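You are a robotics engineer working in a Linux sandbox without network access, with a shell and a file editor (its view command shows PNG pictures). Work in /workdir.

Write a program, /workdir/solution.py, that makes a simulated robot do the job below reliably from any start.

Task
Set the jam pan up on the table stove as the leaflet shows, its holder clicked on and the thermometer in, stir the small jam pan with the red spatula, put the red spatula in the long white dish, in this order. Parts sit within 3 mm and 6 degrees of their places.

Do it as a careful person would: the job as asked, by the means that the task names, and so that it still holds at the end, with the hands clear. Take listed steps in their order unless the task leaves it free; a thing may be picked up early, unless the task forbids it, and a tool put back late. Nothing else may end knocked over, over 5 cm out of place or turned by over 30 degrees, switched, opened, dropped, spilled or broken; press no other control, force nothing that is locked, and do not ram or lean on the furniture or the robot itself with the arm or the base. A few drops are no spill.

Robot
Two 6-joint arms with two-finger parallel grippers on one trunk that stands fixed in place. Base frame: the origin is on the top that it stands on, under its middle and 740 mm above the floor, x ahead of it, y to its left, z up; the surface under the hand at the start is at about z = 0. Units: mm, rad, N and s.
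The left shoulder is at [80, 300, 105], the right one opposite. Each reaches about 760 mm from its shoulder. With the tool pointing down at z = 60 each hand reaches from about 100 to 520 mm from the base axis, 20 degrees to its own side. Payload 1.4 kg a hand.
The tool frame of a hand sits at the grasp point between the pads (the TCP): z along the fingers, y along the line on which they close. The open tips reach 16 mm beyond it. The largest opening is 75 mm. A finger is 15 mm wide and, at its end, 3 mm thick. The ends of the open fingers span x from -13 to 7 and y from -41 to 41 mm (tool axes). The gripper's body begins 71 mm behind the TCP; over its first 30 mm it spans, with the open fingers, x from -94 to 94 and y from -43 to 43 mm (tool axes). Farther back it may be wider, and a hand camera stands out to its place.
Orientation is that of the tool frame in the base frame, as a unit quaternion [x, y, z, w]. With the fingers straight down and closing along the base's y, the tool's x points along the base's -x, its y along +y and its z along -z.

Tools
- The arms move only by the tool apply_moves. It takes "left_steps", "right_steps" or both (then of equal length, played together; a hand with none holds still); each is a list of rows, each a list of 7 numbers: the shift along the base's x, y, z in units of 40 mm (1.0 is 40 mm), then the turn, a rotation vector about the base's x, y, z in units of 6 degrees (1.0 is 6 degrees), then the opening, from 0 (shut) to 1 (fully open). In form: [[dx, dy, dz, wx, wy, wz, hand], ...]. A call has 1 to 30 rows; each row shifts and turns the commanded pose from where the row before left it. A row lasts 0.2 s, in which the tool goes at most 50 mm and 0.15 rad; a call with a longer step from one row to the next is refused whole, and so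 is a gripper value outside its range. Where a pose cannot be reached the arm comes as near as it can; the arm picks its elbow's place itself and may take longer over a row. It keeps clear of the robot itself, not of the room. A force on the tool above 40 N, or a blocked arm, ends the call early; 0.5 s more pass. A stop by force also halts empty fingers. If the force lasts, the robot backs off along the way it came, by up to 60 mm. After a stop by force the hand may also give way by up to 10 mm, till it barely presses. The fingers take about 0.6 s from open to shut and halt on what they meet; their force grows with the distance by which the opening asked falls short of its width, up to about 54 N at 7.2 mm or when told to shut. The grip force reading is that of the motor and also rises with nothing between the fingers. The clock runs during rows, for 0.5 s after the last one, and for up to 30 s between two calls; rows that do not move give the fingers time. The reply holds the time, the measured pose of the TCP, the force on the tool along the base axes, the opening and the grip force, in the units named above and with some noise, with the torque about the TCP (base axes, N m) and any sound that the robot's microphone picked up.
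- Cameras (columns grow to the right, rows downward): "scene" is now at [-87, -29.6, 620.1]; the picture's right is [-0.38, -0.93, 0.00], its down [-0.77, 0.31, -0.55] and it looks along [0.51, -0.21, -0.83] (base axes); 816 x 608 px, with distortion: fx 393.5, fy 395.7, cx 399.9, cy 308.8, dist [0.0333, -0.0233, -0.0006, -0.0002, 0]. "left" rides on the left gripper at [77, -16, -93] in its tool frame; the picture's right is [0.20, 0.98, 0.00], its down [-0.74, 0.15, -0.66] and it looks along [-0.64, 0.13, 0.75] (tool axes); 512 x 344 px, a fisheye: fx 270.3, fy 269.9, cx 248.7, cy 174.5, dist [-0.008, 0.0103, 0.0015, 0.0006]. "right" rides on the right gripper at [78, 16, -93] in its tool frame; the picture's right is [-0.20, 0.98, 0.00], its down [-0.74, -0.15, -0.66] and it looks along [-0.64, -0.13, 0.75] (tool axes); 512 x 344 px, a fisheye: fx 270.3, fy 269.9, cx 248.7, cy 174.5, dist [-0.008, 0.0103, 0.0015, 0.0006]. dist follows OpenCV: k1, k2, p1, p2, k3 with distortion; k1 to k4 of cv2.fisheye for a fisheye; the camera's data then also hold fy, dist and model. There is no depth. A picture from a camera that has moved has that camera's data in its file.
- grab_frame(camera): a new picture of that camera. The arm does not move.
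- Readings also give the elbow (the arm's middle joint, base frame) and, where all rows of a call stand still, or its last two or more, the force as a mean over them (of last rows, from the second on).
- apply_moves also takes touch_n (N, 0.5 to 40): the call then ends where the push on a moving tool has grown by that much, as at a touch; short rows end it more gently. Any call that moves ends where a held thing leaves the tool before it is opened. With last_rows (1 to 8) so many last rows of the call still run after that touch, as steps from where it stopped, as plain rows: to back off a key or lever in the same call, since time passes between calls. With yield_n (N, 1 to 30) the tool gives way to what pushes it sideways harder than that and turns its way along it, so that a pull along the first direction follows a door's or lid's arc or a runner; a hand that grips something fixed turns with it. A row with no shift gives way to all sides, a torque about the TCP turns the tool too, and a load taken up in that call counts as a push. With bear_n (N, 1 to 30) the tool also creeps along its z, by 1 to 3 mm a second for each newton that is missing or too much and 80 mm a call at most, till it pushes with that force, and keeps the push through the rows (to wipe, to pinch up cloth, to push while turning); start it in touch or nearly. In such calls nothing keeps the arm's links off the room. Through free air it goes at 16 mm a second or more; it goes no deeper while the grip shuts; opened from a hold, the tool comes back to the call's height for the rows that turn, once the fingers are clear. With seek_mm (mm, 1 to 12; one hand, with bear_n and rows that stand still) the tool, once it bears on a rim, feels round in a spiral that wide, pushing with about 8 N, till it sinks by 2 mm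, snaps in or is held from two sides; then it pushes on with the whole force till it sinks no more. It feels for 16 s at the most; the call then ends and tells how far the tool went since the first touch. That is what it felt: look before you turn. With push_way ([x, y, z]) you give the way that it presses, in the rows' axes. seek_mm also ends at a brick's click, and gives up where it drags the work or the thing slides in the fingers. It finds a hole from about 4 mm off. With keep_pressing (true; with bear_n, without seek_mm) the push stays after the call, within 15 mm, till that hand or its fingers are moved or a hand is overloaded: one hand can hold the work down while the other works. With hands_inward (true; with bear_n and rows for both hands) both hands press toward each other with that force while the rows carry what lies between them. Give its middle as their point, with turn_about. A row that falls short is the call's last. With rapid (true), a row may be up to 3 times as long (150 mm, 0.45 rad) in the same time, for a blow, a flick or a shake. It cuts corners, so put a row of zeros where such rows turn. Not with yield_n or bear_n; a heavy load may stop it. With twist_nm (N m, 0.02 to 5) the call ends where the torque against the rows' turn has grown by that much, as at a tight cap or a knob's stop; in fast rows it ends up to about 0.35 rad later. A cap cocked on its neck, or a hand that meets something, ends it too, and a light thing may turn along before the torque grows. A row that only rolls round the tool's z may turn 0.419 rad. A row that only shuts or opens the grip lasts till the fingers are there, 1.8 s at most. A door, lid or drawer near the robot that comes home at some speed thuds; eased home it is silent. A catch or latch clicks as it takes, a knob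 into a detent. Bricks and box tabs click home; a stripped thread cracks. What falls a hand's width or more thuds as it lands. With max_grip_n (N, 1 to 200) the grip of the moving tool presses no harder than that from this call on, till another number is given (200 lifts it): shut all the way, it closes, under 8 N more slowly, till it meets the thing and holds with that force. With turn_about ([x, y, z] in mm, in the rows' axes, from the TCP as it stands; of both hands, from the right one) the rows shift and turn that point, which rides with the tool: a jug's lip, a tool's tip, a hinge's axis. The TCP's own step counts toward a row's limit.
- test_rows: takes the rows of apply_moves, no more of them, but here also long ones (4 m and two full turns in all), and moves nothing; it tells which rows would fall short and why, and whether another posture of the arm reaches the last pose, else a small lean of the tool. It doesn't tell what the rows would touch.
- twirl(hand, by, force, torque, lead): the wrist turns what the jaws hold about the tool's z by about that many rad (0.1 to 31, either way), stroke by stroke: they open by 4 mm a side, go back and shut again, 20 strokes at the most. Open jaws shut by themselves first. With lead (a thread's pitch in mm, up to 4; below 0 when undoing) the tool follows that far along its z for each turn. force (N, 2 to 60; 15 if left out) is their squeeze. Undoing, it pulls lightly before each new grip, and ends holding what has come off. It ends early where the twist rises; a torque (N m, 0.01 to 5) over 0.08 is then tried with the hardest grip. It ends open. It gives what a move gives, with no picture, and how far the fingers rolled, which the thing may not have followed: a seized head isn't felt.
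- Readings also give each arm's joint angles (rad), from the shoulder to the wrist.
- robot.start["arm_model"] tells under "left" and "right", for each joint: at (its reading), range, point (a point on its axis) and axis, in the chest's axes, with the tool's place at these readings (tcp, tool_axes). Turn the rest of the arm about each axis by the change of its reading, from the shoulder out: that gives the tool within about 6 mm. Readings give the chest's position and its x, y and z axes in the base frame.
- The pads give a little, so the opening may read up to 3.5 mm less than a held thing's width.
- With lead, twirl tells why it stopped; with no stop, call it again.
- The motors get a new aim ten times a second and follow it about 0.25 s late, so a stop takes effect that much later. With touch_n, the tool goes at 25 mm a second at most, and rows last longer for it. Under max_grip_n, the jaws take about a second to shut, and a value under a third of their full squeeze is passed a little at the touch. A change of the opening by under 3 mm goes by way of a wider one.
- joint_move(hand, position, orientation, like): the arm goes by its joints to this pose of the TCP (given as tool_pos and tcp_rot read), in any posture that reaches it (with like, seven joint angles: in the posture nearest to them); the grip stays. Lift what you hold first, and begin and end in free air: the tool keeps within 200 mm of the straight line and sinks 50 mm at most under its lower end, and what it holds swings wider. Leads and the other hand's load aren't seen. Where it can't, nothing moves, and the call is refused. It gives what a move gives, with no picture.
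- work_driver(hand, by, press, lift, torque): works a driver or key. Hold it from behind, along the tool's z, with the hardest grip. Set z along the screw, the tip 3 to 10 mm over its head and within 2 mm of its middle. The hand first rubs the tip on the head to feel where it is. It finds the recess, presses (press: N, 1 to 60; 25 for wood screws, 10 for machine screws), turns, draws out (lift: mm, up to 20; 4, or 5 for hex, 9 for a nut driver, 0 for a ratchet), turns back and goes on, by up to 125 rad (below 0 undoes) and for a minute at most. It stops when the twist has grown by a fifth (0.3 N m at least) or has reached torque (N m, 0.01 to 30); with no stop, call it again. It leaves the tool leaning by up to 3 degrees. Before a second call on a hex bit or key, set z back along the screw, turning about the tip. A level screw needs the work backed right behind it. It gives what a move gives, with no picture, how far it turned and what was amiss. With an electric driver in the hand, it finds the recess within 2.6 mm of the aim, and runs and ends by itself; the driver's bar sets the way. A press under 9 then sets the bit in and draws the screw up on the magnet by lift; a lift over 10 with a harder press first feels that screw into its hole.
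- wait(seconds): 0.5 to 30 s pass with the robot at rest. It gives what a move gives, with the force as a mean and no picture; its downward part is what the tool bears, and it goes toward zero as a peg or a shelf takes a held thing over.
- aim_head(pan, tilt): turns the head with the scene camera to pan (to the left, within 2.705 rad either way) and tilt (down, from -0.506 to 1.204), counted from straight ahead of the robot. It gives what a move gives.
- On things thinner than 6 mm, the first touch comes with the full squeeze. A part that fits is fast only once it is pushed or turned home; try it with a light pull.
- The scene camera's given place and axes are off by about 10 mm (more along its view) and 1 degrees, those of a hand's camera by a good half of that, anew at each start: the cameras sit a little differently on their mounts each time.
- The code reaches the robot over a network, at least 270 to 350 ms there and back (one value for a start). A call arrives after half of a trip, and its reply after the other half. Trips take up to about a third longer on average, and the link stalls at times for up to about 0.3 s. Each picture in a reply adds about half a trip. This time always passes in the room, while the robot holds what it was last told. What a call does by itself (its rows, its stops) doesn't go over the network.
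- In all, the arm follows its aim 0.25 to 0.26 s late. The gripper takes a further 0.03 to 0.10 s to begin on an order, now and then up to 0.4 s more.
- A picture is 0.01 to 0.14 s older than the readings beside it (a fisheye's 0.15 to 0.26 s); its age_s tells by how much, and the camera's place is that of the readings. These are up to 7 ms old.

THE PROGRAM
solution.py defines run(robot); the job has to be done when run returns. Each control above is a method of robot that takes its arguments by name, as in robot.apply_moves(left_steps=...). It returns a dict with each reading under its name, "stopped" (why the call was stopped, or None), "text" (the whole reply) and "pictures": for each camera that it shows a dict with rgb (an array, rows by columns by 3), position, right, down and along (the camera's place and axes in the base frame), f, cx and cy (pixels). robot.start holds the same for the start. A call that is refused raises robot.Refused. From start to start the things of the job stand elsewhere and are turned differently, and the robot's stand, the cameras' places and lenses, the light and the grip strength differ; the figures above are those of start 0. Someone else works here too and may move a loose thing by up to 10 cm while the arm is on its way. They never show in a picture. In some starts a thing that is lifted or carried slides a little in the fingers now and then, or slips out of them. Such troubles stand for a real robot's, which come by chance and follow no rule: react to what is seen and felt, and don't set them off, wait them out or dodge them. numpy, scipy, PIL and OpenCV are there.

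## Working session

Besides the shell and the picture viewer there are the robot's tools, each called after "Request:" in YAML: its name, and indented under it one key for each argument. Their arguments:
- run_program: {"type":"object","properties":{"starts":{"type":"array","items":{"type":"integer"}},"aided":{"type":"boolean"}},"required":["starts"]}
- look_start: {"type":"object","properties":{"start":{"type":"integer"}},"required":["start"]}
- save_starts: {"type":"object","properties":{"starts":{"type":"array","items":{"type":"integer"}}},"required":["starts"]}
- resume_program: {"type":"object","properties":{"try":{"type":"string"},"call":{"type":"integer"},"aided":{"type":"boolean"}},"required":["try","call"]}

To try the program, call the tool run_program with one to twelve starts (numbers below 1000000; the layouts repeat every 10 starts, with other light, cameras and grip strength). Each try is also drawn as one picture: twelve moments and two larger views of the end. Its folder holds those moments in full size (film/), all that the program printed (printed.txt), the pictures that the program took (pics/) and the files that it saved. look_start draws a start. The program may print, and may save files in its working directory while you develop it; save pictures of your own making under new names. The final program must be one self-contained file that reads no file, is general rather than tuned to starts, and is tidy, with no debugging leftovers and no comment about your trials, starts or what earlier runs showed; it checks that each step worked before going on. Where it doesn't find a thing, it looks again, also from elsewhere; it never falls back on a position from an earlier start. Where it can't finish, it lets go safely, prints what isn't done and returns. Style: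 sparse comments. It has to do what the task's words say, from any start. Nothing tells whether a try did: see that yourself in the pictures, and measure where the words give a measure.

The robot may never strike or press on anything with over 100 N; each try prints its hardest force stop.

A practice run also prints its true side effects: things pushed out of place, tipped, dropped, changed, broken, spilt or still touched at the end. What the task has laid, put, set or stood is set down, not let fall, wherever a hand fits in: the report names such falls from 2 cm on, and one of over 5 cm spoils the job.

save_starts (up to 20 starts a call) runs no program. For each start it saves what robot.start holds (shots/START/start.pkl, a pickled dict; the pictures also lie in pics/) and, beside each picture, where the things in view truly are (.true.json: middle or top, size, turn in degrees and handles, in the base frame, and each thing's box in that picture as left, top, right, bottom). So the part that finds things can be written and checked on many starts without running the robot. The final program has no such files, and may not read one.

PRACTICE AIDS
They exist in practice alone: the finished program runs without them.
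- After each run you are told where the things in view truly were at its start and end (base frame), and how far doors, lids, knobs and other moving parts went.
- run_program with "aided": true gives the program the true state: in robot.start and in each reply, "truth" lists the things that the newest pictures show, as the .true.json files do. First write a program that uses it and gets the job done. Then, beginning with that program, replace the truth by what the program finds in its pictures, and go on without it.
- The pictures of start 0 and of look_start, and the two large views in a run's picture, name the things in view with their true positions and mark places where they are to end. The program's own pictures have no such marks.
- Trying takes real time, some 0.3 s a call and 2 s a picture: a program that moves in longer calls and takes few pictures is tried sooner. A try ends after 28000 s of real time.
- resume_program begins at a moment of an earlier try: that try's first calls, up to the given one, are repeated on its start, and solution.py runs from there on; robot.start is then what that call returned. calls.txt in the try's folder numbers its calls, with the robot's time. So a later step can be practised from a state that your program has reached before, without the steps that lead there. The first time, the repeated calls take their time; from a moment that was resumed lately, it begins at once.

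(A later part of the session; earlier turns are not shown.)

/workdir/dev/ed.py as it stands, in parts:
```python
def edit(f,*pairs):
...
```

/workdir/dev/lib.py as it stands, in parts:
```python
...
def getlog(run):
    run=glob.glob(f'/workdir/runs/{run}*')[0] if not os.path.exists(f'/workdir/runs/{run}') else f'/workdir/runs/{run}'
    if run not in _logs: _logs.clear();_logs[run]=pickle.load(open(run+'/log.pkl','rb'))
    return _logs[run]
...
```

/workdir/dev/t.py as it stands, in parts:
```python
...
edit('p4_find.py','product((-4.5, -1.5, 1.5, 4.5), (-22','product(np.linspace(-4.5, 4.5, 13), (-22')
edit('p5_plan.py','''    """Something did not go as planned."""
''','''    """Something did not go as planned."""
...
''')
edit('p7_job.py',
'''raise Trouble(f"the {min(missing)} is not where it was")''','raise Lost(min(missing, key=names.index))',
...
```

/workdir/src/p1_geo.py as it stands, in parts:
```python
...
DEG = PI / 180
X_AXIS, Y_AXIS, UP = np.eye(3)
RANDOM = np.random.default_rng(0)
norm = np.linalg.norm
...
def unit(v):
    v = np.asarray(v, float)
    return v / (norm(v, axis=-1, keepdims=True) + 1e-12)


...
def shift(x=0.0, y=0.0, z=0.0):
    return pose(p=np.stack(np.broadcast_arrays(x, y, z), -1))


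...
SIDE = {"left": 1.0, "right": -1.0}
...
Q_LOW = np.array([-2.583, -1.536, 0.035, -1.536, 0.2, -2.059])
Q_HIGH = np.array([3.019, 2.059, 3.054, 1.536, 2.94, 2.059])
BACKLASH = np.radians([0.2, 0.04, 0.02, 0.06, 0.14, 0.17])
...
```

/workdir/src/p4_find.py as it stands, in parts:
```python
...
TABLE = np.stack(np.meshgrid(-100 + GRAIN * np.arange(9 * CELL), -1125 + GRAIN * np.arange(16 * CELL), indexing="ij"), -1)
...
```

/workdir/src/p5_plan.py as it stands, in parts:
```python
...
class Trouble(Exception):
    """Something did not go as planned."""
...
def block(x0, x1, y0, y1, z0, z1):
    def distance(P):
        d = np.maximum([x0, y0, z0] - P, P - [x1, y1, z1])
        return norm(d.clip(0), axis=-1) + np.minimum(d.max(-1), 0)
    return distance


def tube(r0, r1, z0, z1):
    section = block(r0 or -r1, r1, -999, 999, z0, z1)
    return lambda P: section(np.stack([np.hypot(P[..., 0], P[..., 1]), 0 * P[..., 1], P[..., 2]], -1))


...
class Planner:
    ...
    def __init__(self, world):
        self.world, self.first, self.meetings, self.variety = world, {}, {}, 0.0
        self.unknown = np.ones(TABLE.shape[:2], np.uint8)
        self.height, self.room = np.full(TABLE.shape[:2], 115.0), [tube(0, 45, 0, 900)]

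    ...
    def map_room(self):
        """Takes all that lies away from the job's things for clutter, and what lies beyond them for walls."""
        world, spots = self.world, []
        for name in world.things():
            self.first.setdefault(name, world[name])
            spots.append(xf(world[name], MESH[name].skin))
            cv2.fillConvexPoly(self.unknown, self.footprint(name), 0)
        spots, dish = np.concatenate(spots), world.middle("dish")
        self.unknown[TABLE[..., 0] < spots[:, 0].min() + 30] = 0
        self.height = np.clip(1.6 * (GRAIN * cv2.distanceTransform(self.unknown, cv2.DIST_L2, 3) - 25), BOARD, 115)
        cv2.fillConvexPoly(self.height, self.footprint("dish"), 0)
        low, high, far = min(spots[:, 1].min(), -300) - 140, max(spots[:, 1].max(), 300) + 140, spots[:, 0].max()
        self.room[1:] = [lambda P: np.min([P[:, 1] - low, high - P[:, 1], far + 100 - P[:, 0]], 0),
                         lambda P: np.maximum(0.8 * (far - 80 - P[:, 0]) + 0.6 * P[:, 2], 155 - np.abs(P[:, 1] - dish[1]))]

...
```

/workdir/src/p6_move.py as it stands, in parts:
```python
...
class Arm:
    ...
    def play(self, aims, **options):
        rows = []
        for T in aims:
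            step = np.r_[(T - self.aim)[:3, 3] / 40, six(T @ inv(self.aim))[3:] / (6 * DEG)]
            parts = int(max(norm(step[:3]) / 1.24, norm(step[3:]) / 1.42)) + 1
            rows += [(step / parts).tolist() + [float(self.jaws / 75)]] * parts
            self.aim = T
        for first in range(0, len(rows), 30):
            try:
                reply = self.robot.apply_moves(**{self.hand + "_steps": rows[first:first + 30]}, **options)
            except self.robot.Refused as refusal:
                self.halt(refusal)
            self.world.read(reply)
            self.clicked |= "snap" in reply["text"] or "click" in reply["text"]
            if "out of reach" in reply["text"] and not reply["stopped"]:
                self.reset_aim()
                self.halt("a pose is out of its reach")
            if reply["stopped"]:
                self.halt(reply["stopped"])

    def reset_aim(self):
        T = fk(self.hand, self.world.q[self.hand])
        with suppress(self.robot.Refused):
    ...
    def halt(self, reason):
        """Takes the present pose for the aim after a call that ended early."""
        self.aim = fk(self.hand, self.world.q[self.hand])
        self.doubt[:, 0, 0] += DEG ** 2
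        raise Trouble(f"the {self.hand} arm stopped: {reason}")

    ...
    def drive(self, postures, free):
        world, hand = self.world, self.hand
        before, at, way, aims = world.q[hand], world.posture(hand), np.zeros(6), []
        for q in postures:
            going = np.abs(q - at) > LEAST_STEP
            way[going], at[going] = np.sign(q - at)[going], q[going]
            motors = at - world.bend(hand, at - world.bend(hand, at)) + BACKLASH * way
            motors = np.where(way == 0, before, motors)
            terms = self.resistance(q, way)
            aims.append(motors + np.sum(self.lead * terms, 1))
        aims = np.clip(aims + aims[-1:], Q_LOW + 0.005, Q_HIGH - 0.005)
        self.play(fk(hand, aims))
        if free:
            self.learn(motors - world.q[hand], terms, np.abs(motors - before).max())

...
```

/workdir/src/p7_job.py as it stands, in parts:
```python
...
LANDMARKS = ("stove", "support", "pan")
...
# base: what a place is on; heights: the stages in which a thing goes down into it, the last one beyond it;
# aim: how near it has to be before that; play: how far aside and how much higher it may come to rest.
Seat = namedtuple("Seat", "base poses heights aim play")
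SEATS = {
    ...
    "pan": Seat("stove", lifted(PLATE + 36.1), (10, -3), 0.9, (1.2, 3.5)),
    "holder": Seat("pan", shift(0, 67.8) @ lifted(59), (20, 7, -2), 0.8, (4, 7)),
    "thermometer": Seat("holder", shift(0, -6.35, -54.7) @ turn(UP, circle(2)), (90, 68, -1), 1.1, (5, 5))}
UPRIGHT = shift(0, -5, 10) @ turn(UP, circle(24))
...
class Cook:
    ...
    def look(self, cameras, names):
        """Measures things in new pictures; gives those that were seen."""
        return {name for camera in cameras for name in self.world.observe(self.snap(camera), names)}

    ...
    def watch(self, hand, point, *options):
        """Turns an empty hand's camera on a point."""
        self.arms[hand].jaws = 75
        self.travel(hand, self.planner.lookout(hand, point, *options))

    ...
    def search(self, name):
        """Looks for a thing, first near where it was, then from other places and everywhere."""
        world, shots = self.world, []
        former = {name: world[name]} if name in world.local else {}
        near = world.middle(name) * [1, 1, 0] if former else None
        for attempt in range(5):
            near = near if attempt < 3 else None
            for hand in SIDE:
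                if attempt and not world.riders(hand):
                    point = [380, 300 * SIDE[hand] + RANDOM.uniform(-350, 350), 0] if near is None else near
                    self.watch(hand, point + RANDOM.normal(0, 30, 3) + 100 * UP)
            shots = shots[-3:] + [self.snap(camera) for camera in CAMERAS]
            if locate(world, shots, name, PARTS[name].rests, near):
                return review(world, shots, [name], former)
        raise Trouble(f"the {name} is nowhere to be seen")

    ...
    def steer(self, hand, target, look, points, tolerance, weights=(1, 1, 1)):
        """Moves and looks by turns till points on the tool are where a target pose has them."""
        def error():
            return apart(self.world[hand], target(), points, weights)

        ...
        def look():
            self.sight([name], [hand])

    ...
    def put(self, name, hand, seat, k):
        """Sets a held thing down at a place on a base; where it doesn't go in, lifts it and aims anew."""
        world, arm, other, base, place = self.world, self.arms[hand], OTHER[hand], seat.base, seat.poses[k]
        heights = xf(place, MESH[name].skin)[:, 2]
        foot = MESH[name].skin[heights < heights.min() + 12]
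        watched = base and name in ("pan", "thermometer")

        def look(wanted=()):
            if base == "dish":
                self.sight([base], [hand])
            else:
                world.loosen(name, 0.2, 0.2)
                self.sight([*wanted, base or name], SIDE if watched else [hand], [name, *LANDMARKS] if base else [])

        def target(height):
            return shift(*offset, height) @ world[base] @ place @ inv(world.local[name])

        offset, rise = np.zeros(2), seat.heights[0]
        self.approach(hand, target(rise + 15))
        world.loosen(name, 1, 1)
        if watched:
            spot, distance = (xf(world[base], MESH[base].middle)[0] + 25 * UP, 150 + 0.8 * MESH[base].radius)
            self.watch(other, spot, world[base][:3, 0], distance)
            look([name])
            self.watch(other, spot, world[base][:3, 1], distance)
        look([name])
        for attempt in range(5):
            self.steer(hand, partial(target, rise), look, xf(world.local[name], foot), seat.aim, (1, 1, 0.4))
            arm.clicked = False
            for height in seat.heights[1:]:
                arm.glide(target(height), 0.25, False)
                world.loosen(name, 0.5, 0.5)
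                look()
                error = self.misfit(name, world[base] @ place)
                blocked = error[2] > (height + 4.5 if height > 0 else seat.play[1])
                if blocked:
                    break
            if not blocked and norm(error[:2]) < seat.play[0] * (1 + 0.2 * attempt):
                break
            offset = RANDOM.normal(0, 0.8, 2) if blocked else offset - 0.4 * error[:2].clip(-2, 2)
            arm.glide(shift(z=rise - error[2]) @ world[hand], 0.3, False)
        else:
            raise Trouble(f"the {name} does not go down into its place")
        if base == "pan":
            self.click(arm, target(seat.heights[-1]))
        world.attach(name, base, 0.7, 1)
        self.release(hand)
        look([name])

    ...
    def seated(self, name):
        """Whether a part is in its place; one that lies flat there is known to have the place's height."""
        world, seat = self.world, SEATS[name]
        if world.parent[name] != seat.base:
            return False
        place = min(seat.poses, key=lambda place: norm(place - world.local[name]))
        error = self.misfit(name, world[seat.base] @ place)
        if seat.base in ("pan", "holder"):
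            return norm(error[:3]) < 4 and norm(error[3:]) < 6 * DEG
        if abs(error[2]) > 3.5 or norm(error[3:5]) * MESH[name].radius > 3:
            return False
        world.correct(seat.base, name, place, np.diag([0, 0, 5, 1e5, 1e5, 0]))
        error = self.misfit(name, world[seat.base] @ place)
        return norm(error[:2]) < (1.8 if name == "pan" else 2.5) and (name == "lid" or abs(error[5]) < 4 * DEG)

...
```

View /workdir/tmp/a.png

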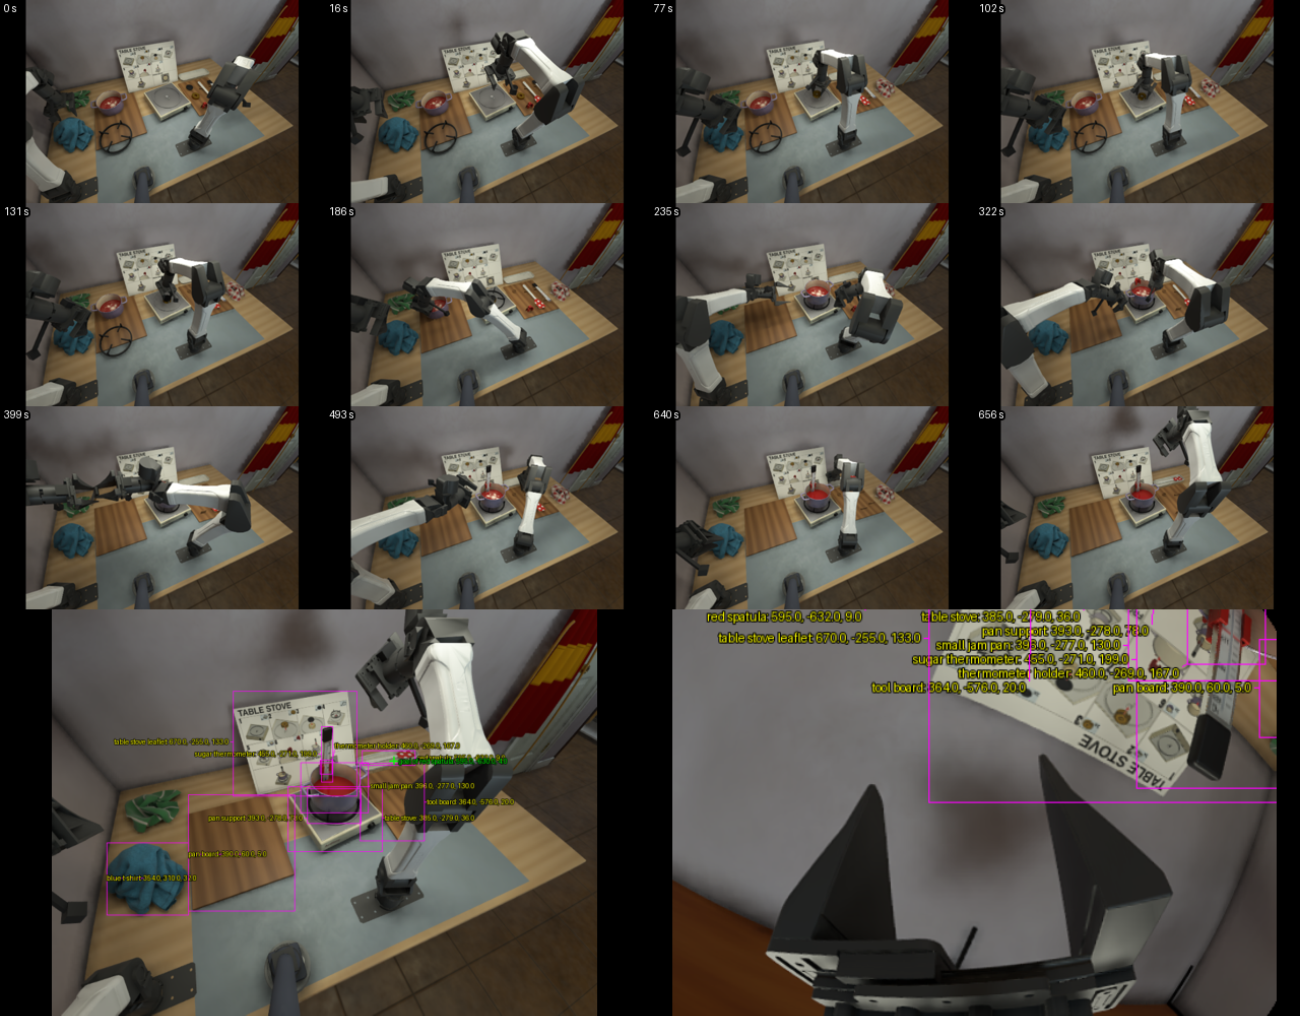

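```bash
cd /workdir/dev; cat > e.py <<'E'
from ed import edit
edit('p5_plan.py','''np.full(TABLE.shape[:2], 115.0), [tube(0, 45, 0, 900)]''','''np.full(TABLE.shape[:2], 115.0), [tube(0, 45, 0, 900)]''',
'''np.min([P[:, 1] - low, high - P[:, 1], far + 100 - P[:, 0]], 0),''','''-block(-165, far + 100, low, high, -999, 660)(P),''')
edit('p1_geo.py','3.019, 2.059, 3.054,','3.019, 2.059, 2.65,')
edit('p6_move.py','''                self.halt(reply["stopped"])
''','''                self.halt(reply["stopped"])
        if "leant on" in reply["text"] and not options:
            raise Trouble(f"the {self.hand} arm touches something")
''',
'aims = np.clip(aims + aims[-1:], Q_LOW + 0.005, Q_HIGH - 0.005)','aims = np.clip(aims + aims[-1:], Q_LOW + 0.005, Q_HIGH - 0.005)')
edit('p7_job.py',
'''# aim: how near it has to be before that; play: how far aside and how much higher it may come to rest.
Seat = namedtuple("Seat", "base poses heights aim play")''',
'''# aim: how near it has to be before that; play: how far aside and how much higher it may come to rest;
# stride: how far aside the next try is aimed where it doesn't go in.
Seat = namedtuple("Seat", "base poses heights aim play stride", defaults=[1.2])
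GROPING = np.array([(0, 0), (1, 0), (-1, 0), (0, 0.7), (0, -0.7), (2, 0), (-2, 0)])''',
'(20, 7, -2), 0.8, (4, 7))','(20, 7, -2), 0.8, (4, 7), 1.7)','1.1, (5, 5))','1.1, (5, 5), 3.5)',
'''        watched = base and name in ("pan", "thermometer")
''','''        watched = base and name in ("pan", "holder", "thermometer")
''',
'''            return shift(*offset, height) @''','''            return shift(*drift + offset, height) @''',
'offset, rise = np.zeros(2), seat.heights[0]','drift, offset, rise, misses = np.zeros(2), np.zeros(2), seat.heights[0], 0',
'''            look([name])
            self.watch(other, spot, world[base][:3, 1], distance)
''','''            self.look(["scene"], [name, base, *LANDMARKS])
            look([name])
            self.watch(other, spot, np.cross(UP, unit(spot - world[other + " camera"][:3, 3])), distance)
''',
'''            self.watch(other, spot, world[base][:3, 0], distance)''','''            self.watch(other, spot, world[base][:3, 0], distance)''',
'''        for attempt in range(5):
            self.steer(hand, partial''','''        u, v = unit((world[base] @ place - world[(other if watched else hand) + " camera"])[:2, 3])
        for attempt in range(len(GROPING)):
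            offset = seat.stride * GROPING[misses] @ [[u, v], [-v, u]]
            self.steer(hand, partial''',
'''            offset = RANDOM.normal(0, 0.8, 2) if blocked else offset - 0.4 * error[:2].clip(-2, 2)
''','''            if blocked:
                misses += 1
            else:
                drift -= 0.4 * error[:2].clip(-2, 2)
''',
'norm(error[:2]) < seat.play[0] * (1 + 0.2 * attempt)','norm(error[:2] - offset) < seat.play[0] * (1 + 0.2 * attempt)',
'''        if seat.base in ("pan", "holder"):
            return norm(error[:3]) < 4 and''','''        if seat.base in ("pan", "holder"):
            return norm(error[:3]) < (6.5 if name == "thermometer" else 4.5) and''',
'np.cross(UP, unit(spot - world[other + " camera"][:3, 3]))','unit(np.cross(UP, spot - world[other + " camera"][:3, 3]))')
E
python e.py; cat > c.py <<'E'
from lib import *
for run in sorted(glob.glob('/workdir/runs/01[67]*')):
  Q=np.array([[o['world']['q'][h] for h in SIDE] for o in getlog(run.split('/')[-1])['obs']])/DEG
  print(run[-6:],Q[:,:,1].min(0).round(),Q[:,:,2].max(0).round(),end='; ')
E
python c.py; sed -i 's/P.total/0/; s/\.total//' pl.py; timeout 500 python pl.py 2>&1 | cut -c1-230 | tail -12
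```

```text
start0 [-34. -32.] [141. 144.]; start1 [-34. -39.] [127. 153.]; start4 [-33. -41.] [126. 131.]; start2 [-19. -25.] [100. 128.]; start3 [-47. -35.] [145. 153.]; start5 [-33. -20.] [123. 134.]; start6 [-67. -45.] [156. 137.]; start7 [-20. -49.] [107. 147.]; start8 [-28. -52.] [143. 133.]; Traceback (most recent call last):
  File "/workdir/dev/pl.py", line 32, in <module>
    for st in eval(sys.argv[1]):
                   ~~~~~~~~^^^
IndexError: list index out of range
```

```bash
cd /workdir; ls; ls dev; wc -l src/*; cat dev/pl.py; cat dev/mk.py; cat dev/s.sh
```

```text
dev
pics
runs
shots
solution.py
src
start0
tmp
G.json
ba.sh
ba1.py
ba2.py
base0.py
bun.pkl
bun.py
c.py
cam.py
cu.py
d1.pkl
d2.pkl
e.py
e1.py
e2.py
e3.py
e4.py
e5.py
ed.py
err.pkl
err.py
err2.py
ev.py
ffit.py
hb.py
kin.py
kin0.py
lib.py
mesh.py
mk.py
mont.py
mounts.pkl
o1
o2
ov.py
p.sh
pb.py
pb2.py
pl.py
plot.py
pm.py
r1.py
r2.py
r3.py
r4.py
rec.pkl
rp.py
s.sh
st.py
t.py
tail.py
util.py
v.py
x1.py
z.py
zoom.py
  205 src/p1_geo.py
  179 src/p2_parts.py
  435 src/p3_see.py
  151 src/p4_find.py
  302 src/p5_plan.py
  120 src/p6_move.py
  401 src/p7_job.py
 1793 total
from lib import *
SEAT={'crown':('stove',shift(z=PLATE)[None],22),'lid':('crown',shift(z=10.2)@turn(UP,circle(24)),12),'support':('stove',shift(z=PLATE)@turn(UP,circle(4)+PI/4),8),
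 'pan':('stove',shift(z=PLATE+35.4)[None],12),'holder':('pan',shift(0,71.3,58.7)[None],22),'thermometer':('holder',shift(0,-6.35,-54.7)@turn(UP,circle(2)),90)}
def desc(T): return '%s yaw %.0f down %.0f'%(T[:3,3].round(),np.arctan2(-T[1,0],-T[0,0])/DEG,np.arccos(-T[2,2]*.99999)/DEG)
def bring(W,P,n,goal,after=None):
    for it in range(8):
        t=time.time()
        try: kind,h,k,x=P.plan(n,goal,after)
        except Trouble as e: print('   ',n,'FAIL',e);return
        t=time.time()-t;t2=time.time();r=[]
        def go(h,T):
            q=W.reach(h,T)[0];o=OTHER[h]
            way=np.linspace(W.posture(h),q,6)
            try:
                if not W.riders(o) and P.freedom(o,way)(W.posture(o)[None])[0]<40:
                    qo=P.lookout(o,T[:3,3],way,False);r.append(-len(P.route(o,qo)));setq(o,qo)
                r.append(len(P.route(h,q)))
            except Trouble as e: r.append('NOWAY')
            setq(h,q)
        def setq(h,q): W.q[h]=W.link_q[h]=q-W.bend(h,q)
        def jump(h,T): setq(h,W.reach(h,T)[0])
        if kind=='take':
            T=W[n]@GRIPS[n].grasps[k];W.opening[h]=GRIPS[n].opening;go(h,T@BACK_OFF);jump(h,T);W.attach(n,h,0,0);jump(h,shift(z=30)@T)
        elif kind=='pass':
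            T=x@inv(W.local[n]);go(h,T);W.opening[OTHER[h]]=GRIPS[n].opening;go(OTHER[h],x@GRIPS[n].grasps[k]@BACK_OFF);jump(OTHER[h],x@GRIPS[n].grasps[k]);W.attach(n,OTHER[h],0,0);jump(h,T@BACK_OFF)
        else:
            T=x@inv(W.local[n]);go(h,(shift(z=40) if kind=='rest' else goal.sweep[-1])@T)
            if not after: jump(h,T);W.attach(n,None,0,0);jump(h,T@BACK_OFF)
        if kind!='finish' or V: print('   ',n,kind,h,'%.1f'%0,desc(T),r,GRIPS[n].widths[k] if kind in('take','pass') else k,'%.1fs %.1fs'%(t,time.time()-t2))
        if kind=='finish': return
V=len(sys.argv)>2
for st in eval(sys.argv[1]):
    s,L,O=load(f'007_start{st}');W=World(s);P=Planner(W)
    for n in MESH: W.enter(n,O[n],1,1)
    W.read(L[0]);P.map_room();print(st,round(heading(O['stove'])/DEG))
    for n,(b,S,rise) in SEAT.items():
        bring(W,P,n,Places(W[b]@S,[0,12] if n=='thermometer' else 0,lifted(0,rise+15)))
        W.enter(n,W[b]@S[0],1,1)
    S=np.array([turn(UP,w)@turn(X_AXIS,p*DEG)@LYING@turn(UP,f+r*DEG)@shift(z=-125) for w,p,f,r in product((PI/2,-PI/2),(2,4),(0,PI),range(-30,31,10))])
    h=DISH_FLOOR+1.5-xf(S,MESH['spatula'].corners)[...,2].min(1)
    dish=Places(W['dish']@shift(z=h)@S,.15*(h-10),lifted(0,30))
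    bring(W,P,'spatula',Places(W['pan']@shift(0,-5,9)@turn(UP,circle(24)),0,shift([30,-30,0,0,0],[0,0,30,-40,0],[0,0,0,0,95])),dish)
    bring(W,P,'spatula',dish)
"""mk.py [stop=NAME] [resume=RUN:NAME] | final"""
import sys,glob
src=''.join(open(f).read() for f in sorted(glob.glob('/workdir/src/p*.py')))
a=dict(x.split('=') for x in sys.argv[1:] if '=' in x)
if 'final' not in sys.argv:
    order=['crown','lid','support','pan','holder','thermometer','stir','lay']
    res,skip=None,[]
    if 'resume' in a:
        r,n=a['resume'].split(':');res=f'/workdir/runs/{r}/state_{n}.pkl';skip=order[:order.index(n)]
        import pickle;print('call',pickle.load(open(res,'rb'))[3])
    src+=open('/workdir/dev/tail.py').read()+f"STOP={a.get('stop')!r}\nRESUME={res!r}\nSKIP={skip!r}\n"
    if 'extra' in a: src+=open('/workdir/dev/'+a['extra']).read()
compile(src,'s','exec');open('/workdir/solution.py','w').write(src);print(src.count('\n'),'lines')
#!/bin/bash
# s.sh run-prefix : condensed logs
for d in /workdir/runs/$1*; do echo "== $(basename $d)"; grep -E "${2:-SEATED|TROUBLE|FOUND|TEXT|Error|Stopped|Done|END|line [0-9]}" $d/printed.txt | sed 's/  */ /g; s/\[ /[/g; s/\.\([] ]\)/\1/g; s/\.0\([],]\)/\1/g; s/np.int64//; s/SEATED //; s/^\([0-9]*\) [0-9]* /\1 /' | uniq | cut -c1-170; done
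```

```bash
cd /workdir; cat src/p7_job.py
```

```text
# The job

CAMERAS = ("scene", *SIDE)
LANDMARKS = ("stove", "support", "pan")
SURVEY = np.radians([(-20, -18, 98, 80, 95, 20), (5, -10, 90, 80, 90, 0), (30, -18, 98, 80, 85, -20)])
# base: what a place is on; heights: the stages in which a thing goes down into it, the last one beyond it;
# aim: how near it has to be before that; play: how far aside and how much higher it may come to rest;
# stride: how far aside the next try is aimed where it doesn't go in.
Seat = namedtuple("Seat", "base poses heights aim play stride", defaults=[1.2])
GROPING = np.array([(0, 0), (1, 0), (-1, 0), (0, 0.7), (0, -0.7), (2, 0), (-2, 0)])
SEATS = {
    "crown": Seat("stove", lifted(PLATE), (21, -2), 0.9, (3, 4)),
    "lid": Seat("crown", shift(z=10.2) @ turn(UP, circle(24)), (11, -1.5), 0.9, (2.6, 4.5)),
    "support": Seat("stove", shift(z=PLATE) @ turn(UP, circle(4) + PI / 4), (8, -2), 0.9, (1.5, 3.5)),
    "pan": Seat("stove", lifted(PLATE + 36.1), (10, -3), 0.9, (1.2, 3.5)),
    "holder": Seat("pan", shift(0, 67.8) @ lifted(59), (20, 7, -2), 0.8, (4, 7), 1.7),
    "thermometer": Seat("holder", shift(0, -6.35, -54.7) @ turn(UP, circle(2)), (90, 68, -1), 1.1, (5, 5), 3.5)}
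UPRIGHT = shift(0, -5, 10) @ turn(UP, circle(24))
LAID = np.array([turn(UP, way) @ turn(X_AXIS, pitch * DEG) @ LYING @ turn(UP, face + roll * DEG) @ shift(z=-125)
                 for way, pitch, face, roll in product((PI / 2, -PI / 2), (2, 4), (0, PI), range(-30, 31, 10))])
LAID_HEIGHTS = DISH_FLOOR + 1.5 - xf(LAID, MESH["spatula"].corners)[..., 2].min(1)
LAID = shift(z=LAID_HEIGHTS) @ LAID


def apart(A, B, points, weights=(1, 1, 1)):
    return norm((xf(A, points) - xf(B, points)) * weights, axis=-1).max(-1)


class Cook:
    def __init__(self, robot):
        self.robot, self.world = robot, World(robot.start)
        self.planner = Planner(self.world)
        self.arms = {hand: Arm(robot, self.world, hand) for hand in SIDE}

    def picture(self, camera):
        return self.robot.grab_frame(camera=camera)["pictures"][camera]

    def snap(self, camera):
        return self.world.shot(camera, self.picture(camera))

    def look(self, cameras, names):
        """Measures things in new pictures; gives those that were seen."""
        return {name for camera in cameras for name in self.world.observe(self.snap(camera), names)}

    def travel(self, hand, q):
        self.arms[hand].follow(self.planner.route(hand, q), 0.45 if "pan" in self.world.riders(hand) else 1)

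    def approach(self, hand, T):
        """Brings a hand to a pose; the other one makes room."""
        world, planner, other = self.world, self.planner, OTHER[hand]
        q = planner.within_limits(hand, world.reach(hand, T)[0])
        way = np.linspace(world.posture(hand), q, 7)[1:]
        if not world.riders(other) and planner.freedom(other, way)(world.posture(other)[None])[0] < 25:
            self.travel(other, planner.refuge(other, way))
        self.travel(hand, q)

    def watch(self, hand, point, *options):
        """Turns an empty hand's camera on a point."""
        self.arms[hand].jaws = 75
        self.travel(hand, self.planner.lookout(hand, point, *options))

    def survey(self):
        world, views = self.world, []
        for hand, arm in self.arms.items():
            arm.glide(shift(z=25) @ world[hand], free=False)
        for posture in SURVEY:
            for hand in SIDE:
                self.travel(hand, posture)
            views += [(camera, self.picture(camera), dict(world.q)) for camera in CAMERAS]
        for camera in CAMERAS:
            pictures = [picture for source, picture, _ in views if source == camera]
            world.gains[camera] = white_balance(pictures)
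            if camera in SIDE:
                world.find_mount(camera, pictures)
        shots = [world.shot(*view) for view in views]
        for name in list(MESH)[:5]:
            locate(world, shots[::3], name, PARTS[name].rests)
        for shot in shots:
            world.observe(world.recall(shot))
        for name in MESH:
            if name not in world.local:
                locate(world, shots, name, PARTS[name].rests)
        review(world, shots, MESH)
        for name in MESH:
            if name not in world.local:
                self.search(name)
        self.planner.map_room()

    def search(self, name):
        """Looks for a thing, first near where it was, then from other places and everywhere."""
        world, shots = self.world, []
        former = {name: world[name]} if name in world.local else {}
        near = world.middle(name) * [1, 1, 0] if former else None
        for attempt in range(5):
            near = near if attempt < 3 else None
            for hand in SIDE:
                if attempt and not world.riders(hand):
                    point = [380, 300 * SIDE[hand] + RANDOM.uniform(-350, 350), 0] if near is None else near
                    self.watch(hand, point + RANDOM.normal(0, 30, 3) + 100 * UP)
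            shots = shots[-3:] + [self.snap(camera) for camera in CAMERAS]
            if locate(world, shots, name, PARTS[name].rests, near):
                return review(world, shots, [name], former)
        raise Trouble(f"the {name} is nowhere to be seen")

    def recover(self, trouble):
        """Gets the hands free after a mishap, and finds what has gone astray."""
        world = self.world
        lost = [trouble.name] if isinstance(trouble, Lost) else []
        self.planner.meetings.clear()
        self.planner.variety += 0.7
        for hand, arm in self.arms.items():
            for name in world.riders(hand)[:1]:
                world.loosen(name, 6, 12)
                if name in self.look([hand, "scene"], [name]) or world.opening[hand] > 1.5:
                    lost = [other for other in lost if other != name]
                else:
                    world.attach(name, None, 0, 0)
                    arm.bearing = 0
                    arm.grip(75)
                    lost = [name]
        for name in lost:
            self.search(name)
        self.planner.map_room()

    def persist(self, step):
        self.planner.variety = 0.0
        for attempt in range(6):
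            try:
                if attempt:
                    self.recover(last)
                return step()
            except Trouble as trouble:
                last = trouble
        raise last

    def steer(self, hand, target, look, points, tolerance, weights=(1, 1, 1)):
        """Moves and looks by turns till points on the tool are where a target pose has them."""
        def error():
            return apart(self.world[hand], target(), points, weights)

        for attempt in range(5):
            for trial in range(4):
                if error() > 4:
                    self.arms[hand].glide(target())
                elif error() > tolerance * (0.85 + 0.15 * (attempt + trial)):
                    self.arms[hand].nudge(target())
            look()
            if error() < tolerance * (1.25 + 0.2 * attempt):
                return
        raise Trouble(f"the {hand} hand does not settle")

    def sight(self, names, cameras, helpers=()):
        """Looks with some cameras, and with the others too till all named things have been seen."""
        missing = set(names) - self.look(cameras, [*names, *helpers])
        for camera in CAMERAS:
            if missing and camera not in cameras:
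                missing -= self.look([camera], [*names, *helpers])
        if missing:
            raise Lost(min(missing, key=names.index))

    def take(self, name, hand, k):
        world, arm, grip = self.world, self.arms[hand], GRIPS[name]
        giver, tips = world.holder_of(name), np.array([(0, -20, 12), (0, 20, 12)])

        def look():
            self.sight([name], [hand])

        def target(back):
            return lambda: world[name] @ grip.grasps[k] @ shift(z=-back)

        arm.jaws = min(grip.widths[k] + 22, 75)
        self.approach(hand, target(55)())
        look()
        if apart(world[hand], target(55)(), tips) > 30:
            return
        self.steer(hand, target(25), look, tips, 2.5)
        self.steer(hand, target(0), look, tips, 1.2)
        arm.grip(0, grip.force)
        if abs(world.opening[hand] + 0.5 - grip.widths[k]) > 4.5 or world.opening[hand] < 1.5:
            self.release(hand, grip.opening)
            raise Trouble(f"the fingers missed the {name}")
        world.attach(name, hand, 1.5, 2)
        if giver:
            self.release(giver)
        else:
            lifts = lifted(*range(30, 130, 10))
            room = self.planner.clearance(xf_balls(lifts @ world[name], dots(MESH[name].skin)), world.riders(hand))
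            arm.bearing = grip.weight
            arm.glide(lifts[np.argmax(room > 8)] @ world[hand], 0.3)
        world.loosen(name, 1, 2)
        look()

    def release(self, hand, opening=None):
        arm = self.arms[hand]
        arm.bearing = 0
        arm.grip(opening or min(self.world.opening[hand] + 20, 75))
        arm.glide(self.world[hand] @ BACK_OFF)

    def put(self, name, hand, seat, k):
        """Sets a held thing down at a place on a base; where it doesn't go in, lifts it and aims anew."""
        world, arm, other, base, place = self.world, self.arms[hand], OTHER[hand], seat.base, seat.poses[k]
        heights = xf(place, MESH[name].skin)[:, 2]
        foot = MESH[name].skin[heights < heights.min() + 12]
        watched = base and name in ("pan", "holder", "thermometer")

        def look(wanted=()):
            if base == "dish":
                self.sight([base], [hand])
            else:
                world.loosen(name, 0.2, 0.2)
                self.sight([*wanted, base or name], SIDE if watched else [hand], [name, *LANDMARKS] if base else [])

        def target(height):
            return shift(*drift + offset, height) @ world[base] @ place @ inv(world.local[name])

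        drift, offset, rise, misses = np.zeros(2), np.zeros(2), seat.heights[0], 0
        self.approach(hand, target(rise + 15))
        world.loosen(name, 1, 1)
        if watched:
            spot, distance = (xf(world[base], MESH[base].middle)[0] + 25 * UP, 150 + 0.8 * MESH[base].radius)
            self.watch(other, spot, world[base][:3, 0], distance)
            self.look(["scene"], [name, base, *LANDMARKS])
            look([name])
            self.watch(other, spot, unit(np.cross(UP, spot - world[other + " camera"][:3, 3])), distance)
        look([name])
        u, v = unit((world[base] @ place - world[(other if watched else hand) + " camera"])[:2, 3])
        for attempt in range(len(GROPING)):
            offset = seat.stride * GROPING[misses] @ [[u, v], [-v, u]]
            self.steer(hand, partial(target, rise), look, xf(world.local[name], foot), seat.aim, (1, 1, 0.4))
            arm.clicked = False
            for height in seat.heights[1:]:
                arm.glide(target(height), 0.25, False)
                world.loosen(name, 0.5, 0.5)
                look()
                error = self.misfit(name, world[base] @ place)
                blocked = error[2] > (height + 4.5 if height > 0 else seat.play[1])
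                if blocked:
                    break
            if not blocked and norm(error[:2] - offset) < seat.play[0] * (1 + 0.2 * attempt):
                break
            if blocked:
                misses += 1
            else:
                drift -= 0.4 * error[:2].clip(-2, 2)
            arm.glide(shift(z=rise - error[2]) @ world[hand], 0.3, False)
        else:
            raise Trouble(f"the {name} does not go down into its place")
        if base == "pan":
            self.click(arm, target(seat.heights[-1]))
        world.attach(name, base, 0.7, 1)
        self.release(hand)
        look([name])

    def click(self, arm, T):
        """Presses harder and harder till the holder snaps on."""
        for newtons in (5, 8, 11, 13, 15, 18, 21, 25):
            if not arm.clicked:
                arm.bearing = -newtons
                arm.glide(T, free=False)
        arm.bearing = 0
        arm.glide(self.world[arm.hand], free=False)
        if not arm.clicked:
            raise Trouble("the holder does not click on")

    def misfit(self, name, place):
        """How far a thing's middle is from that of its place, and how it is turned against it, in the base's axes."""
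        return np.r_[self.world.middle(name) - xf(place, MESH[name].middle)[0], six(self.world[name] @ inv(place))[3:]]

    def seated(self, name):
        """Whether a part is in its place; one that lies flat there is known to have the place's height."""
        world, seat = self.world, SEATS[name]
        if world.parent[name] != seat.base:
            return False
        place = min(seat.poses, key=lambda place: norm(place - world.local[name]))
        error = self.misfit(name, world[seat.base] @ place)
        if seat.base in ("pan", "holder"):
            return norm(error[:3]) < (6.5 if name == "thermometer" else 4.5) and norm(error[3:]) < 6 * DEG
        if abs(error[2]) > 3.5 or norm(error[3:5]) * MESH[name].radius > 3:
            return False
        world.correct(seat.base, name, place, np.diag([0, 0, 5, 1e5, 1e5, 0]))
        error = self.misfit(name, world[seat.base] @ place)
        return norm(error[:2]) < (1.8 if name == "pan" else 2.5) and (name == "lid" or abs(error[5]) < 4 * DEG)

    def inspect(self, name):
        """Measures a seated part from two sides."""
        world, base = self.world, SEATS[name].base
        spot = world.middle(name) if name in ("holder", "thermometer") else world.middle("stove") + 30 * UP
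        world.loosen(name, 1, 1)
        for axis in world["stove"][:3, :2].T:
            distances = {hand: norm(spot - [60, 300 * SIDE[hand], 105]) for hand in SIDE}
            hand = min(SIDE, key=distances.get)
            self.watch(hand, spot, axis, 120 + 1.4 * MESH[name].radius)
            self.sight([name, base], [hand], LANDMARKS)

    def bring(self, name, goal, afterwards=None):
        """Takes a thing and changes grasps till a goal is in reach; gives the hand and the goal's index."""
        for _ in range(12):
            kind, hand, k, place = self.planner.plan(name, goal(), afterwards)
            if kind == "finish":
                return hand, k
            if kind == "take":
                self.take(name, hand, k)
            elif kind == "rest":
                self.put(name, hand, Seat(None, [place], (12, -3), 4, (10, 12)), 0)
            else:
                self.approach(hand, place @ inv(self.world.local[name]))
                self.take(name, OTHER[hand], k)
        raise Trouble(f"the {name} does not come into the right grasp")

    def fit(self, name):
        world, seat = self.world, SEATS[name]
        if not self.seated(name):
            hand, k = self.bring(name, lambda: Places(world[seat.base] @ seat.poses, 0, lifted(0, seat.heights[0] + 10)))
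            self.put(name, hand, seat, k)
        if not self.seated(name):
            self.inspect(name)
        if not self.seated(name):
            raise Trouble(f"the {name} does not sit right")

    def check_pan(self):
        self.inspect("pan")
        self.fit("pan")

    def in_dish(self):
        return Places(self.world["dish"] @ LAID, 0.15 * (LAID_HEIGHTS - 10), lifted(0, 30))

    def stir(self):
        world, skin = self.world, MESH["spatula"].skin
        sweep = shift([30, -30, 0, 0, 0], [0, 0, 30, -30, 0], [0, 0, 0, 0, 90])
        hand, k = self.bring("spatula", lambda: Places(world["pan"] @ UPRIGHT, 0, sweep), self.in_dish())
        arm = self.arms[hand]

        def tool(offset):
            return world["pan"] @ offset @ UPRIGHT[k] @ inv(world.local["spatula"])

        def look():
            self.sight(["spatula", "pan"], [OTHER[hand], "scene"], ["stove"])

        self.approach(hand, tool(shift(z=90)))
        self.watch(OTHER[hand], world.middle("pan") + 70 * UP)
        world.loosen("spatula", 1, 2)
        look()
        self.steer(hand, lambda: tool(shift(z=70)), look, xf(world.local["spatula"], skin[skin[:, 2] < 10]), 3)
        angles, radii = circle(24), np.arange(16, 60, 2)
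        offsets = shift(np.outer(np.cos(angles), radii), np.outer(np.sin(angles), radii), 50)
        room = self.planner.clearance(xf_balls(world["pan"] @ offsets @ UPRIGHT[k], dots(skin)), ["spatula"])
        reach = gaussian_filter1d(1.0 * radii[np.argmin(room > 14, 1)], 1, mode="wrap")
        ring = tool(shift(reach * np.cos(angles), reach * np.sin(angles)))
        arm.glide(tool(shift()), free=False)
        arm.follow(np.tile(self.planner.within_limits(hand, world.reach(hand, ring)[0]), (6, 1)), 0.4, False)
        arm.glide(tool(shift()), free=False)
        arm.glide(tool(shift(z=90)))

    def lay(self):
        hand, k = self.bring("spatula", self.in_dish)
        self.put("spatula", hand, Seat("dish", LAID, (18, 0), 3, (8, 10)), k)

    def finish(self):
        """Checks that the spatula lies in the dish, and takes the hands away."""
        world = self.world
        hand = min(SIDE, key=lambda hand: norm(world[hand][:3, 3] - world.middle("dish")))
        self.watch(hand, world.middle("dish"), world["dish"][:3, 0], 260)
        if max(red_in_dish(world, self.snap(camera)) for camera in (hand, "scene")) < 1000:
            self.search("spatula")
            self.lay()
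        for hand in SIDE:
            self.travel(hand, self.planner.refuge(hand))

    def let_go(self, hand):
        """Sets down what a hand holds: at a free place or where it lay at first, else on what is under it."""
        world, planner = self.world, self.planner
        name = world.riders(hand)[0]
        places = Places(np.r_[[planner.first[name]], planner.table_stops(name).poses], 0, lifted(0, 30))
        costs = planner.grasp_costs(hand, name, places, inv(world.local[name])[None])
        if np.isfinite(costs.min()):
            with suppress(Trouble):
                self.put(name, hand, Seat(None, places.poses, (20, -2), 3, (20, 20)), costs.argmin())
        if world.riders(hand):
            steps = lifted(*range(0, -400, -4))
            room = planner.clearance(xf_balls(steps @ world[hand], planner.carried(hand)), world.riders(hand))
            self.arms[hand].glide(steps[np.argmax(room < 3)] @ world[hand], free=False)
            world.attach(name, None, 3, 3)
            self.release(hand)


def run(robot):
    cook = Cook(robot)
    steps = [("find the parts", cook.survey), *((f"seat the {name}", partial(cook.fit, name)) for name in SEATS),
             ("stir the jam", cook.stir), ("put the spatula in the dish", cook.lay), ("check the end state", cook.finish)]
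    steps.insert(6, ("check the pan's place", cook.check_pan))
    for i, (_, step) in enumerate(steps):
        try:
            cook.persist(step)
        except Trouble as trouble:
            for hand in SIDE:
                if cook.world.riders(hand):
                    with suppress(Trouble):
                        cook.let_go(hand)
            print(f"Stopped because {trouble}. Not done: {', '.join(words for words, _ in steps[i:])}.")
            return
    print("Done: the stove is set up, the jam is stirred and the spatula lies in the dish.")
```

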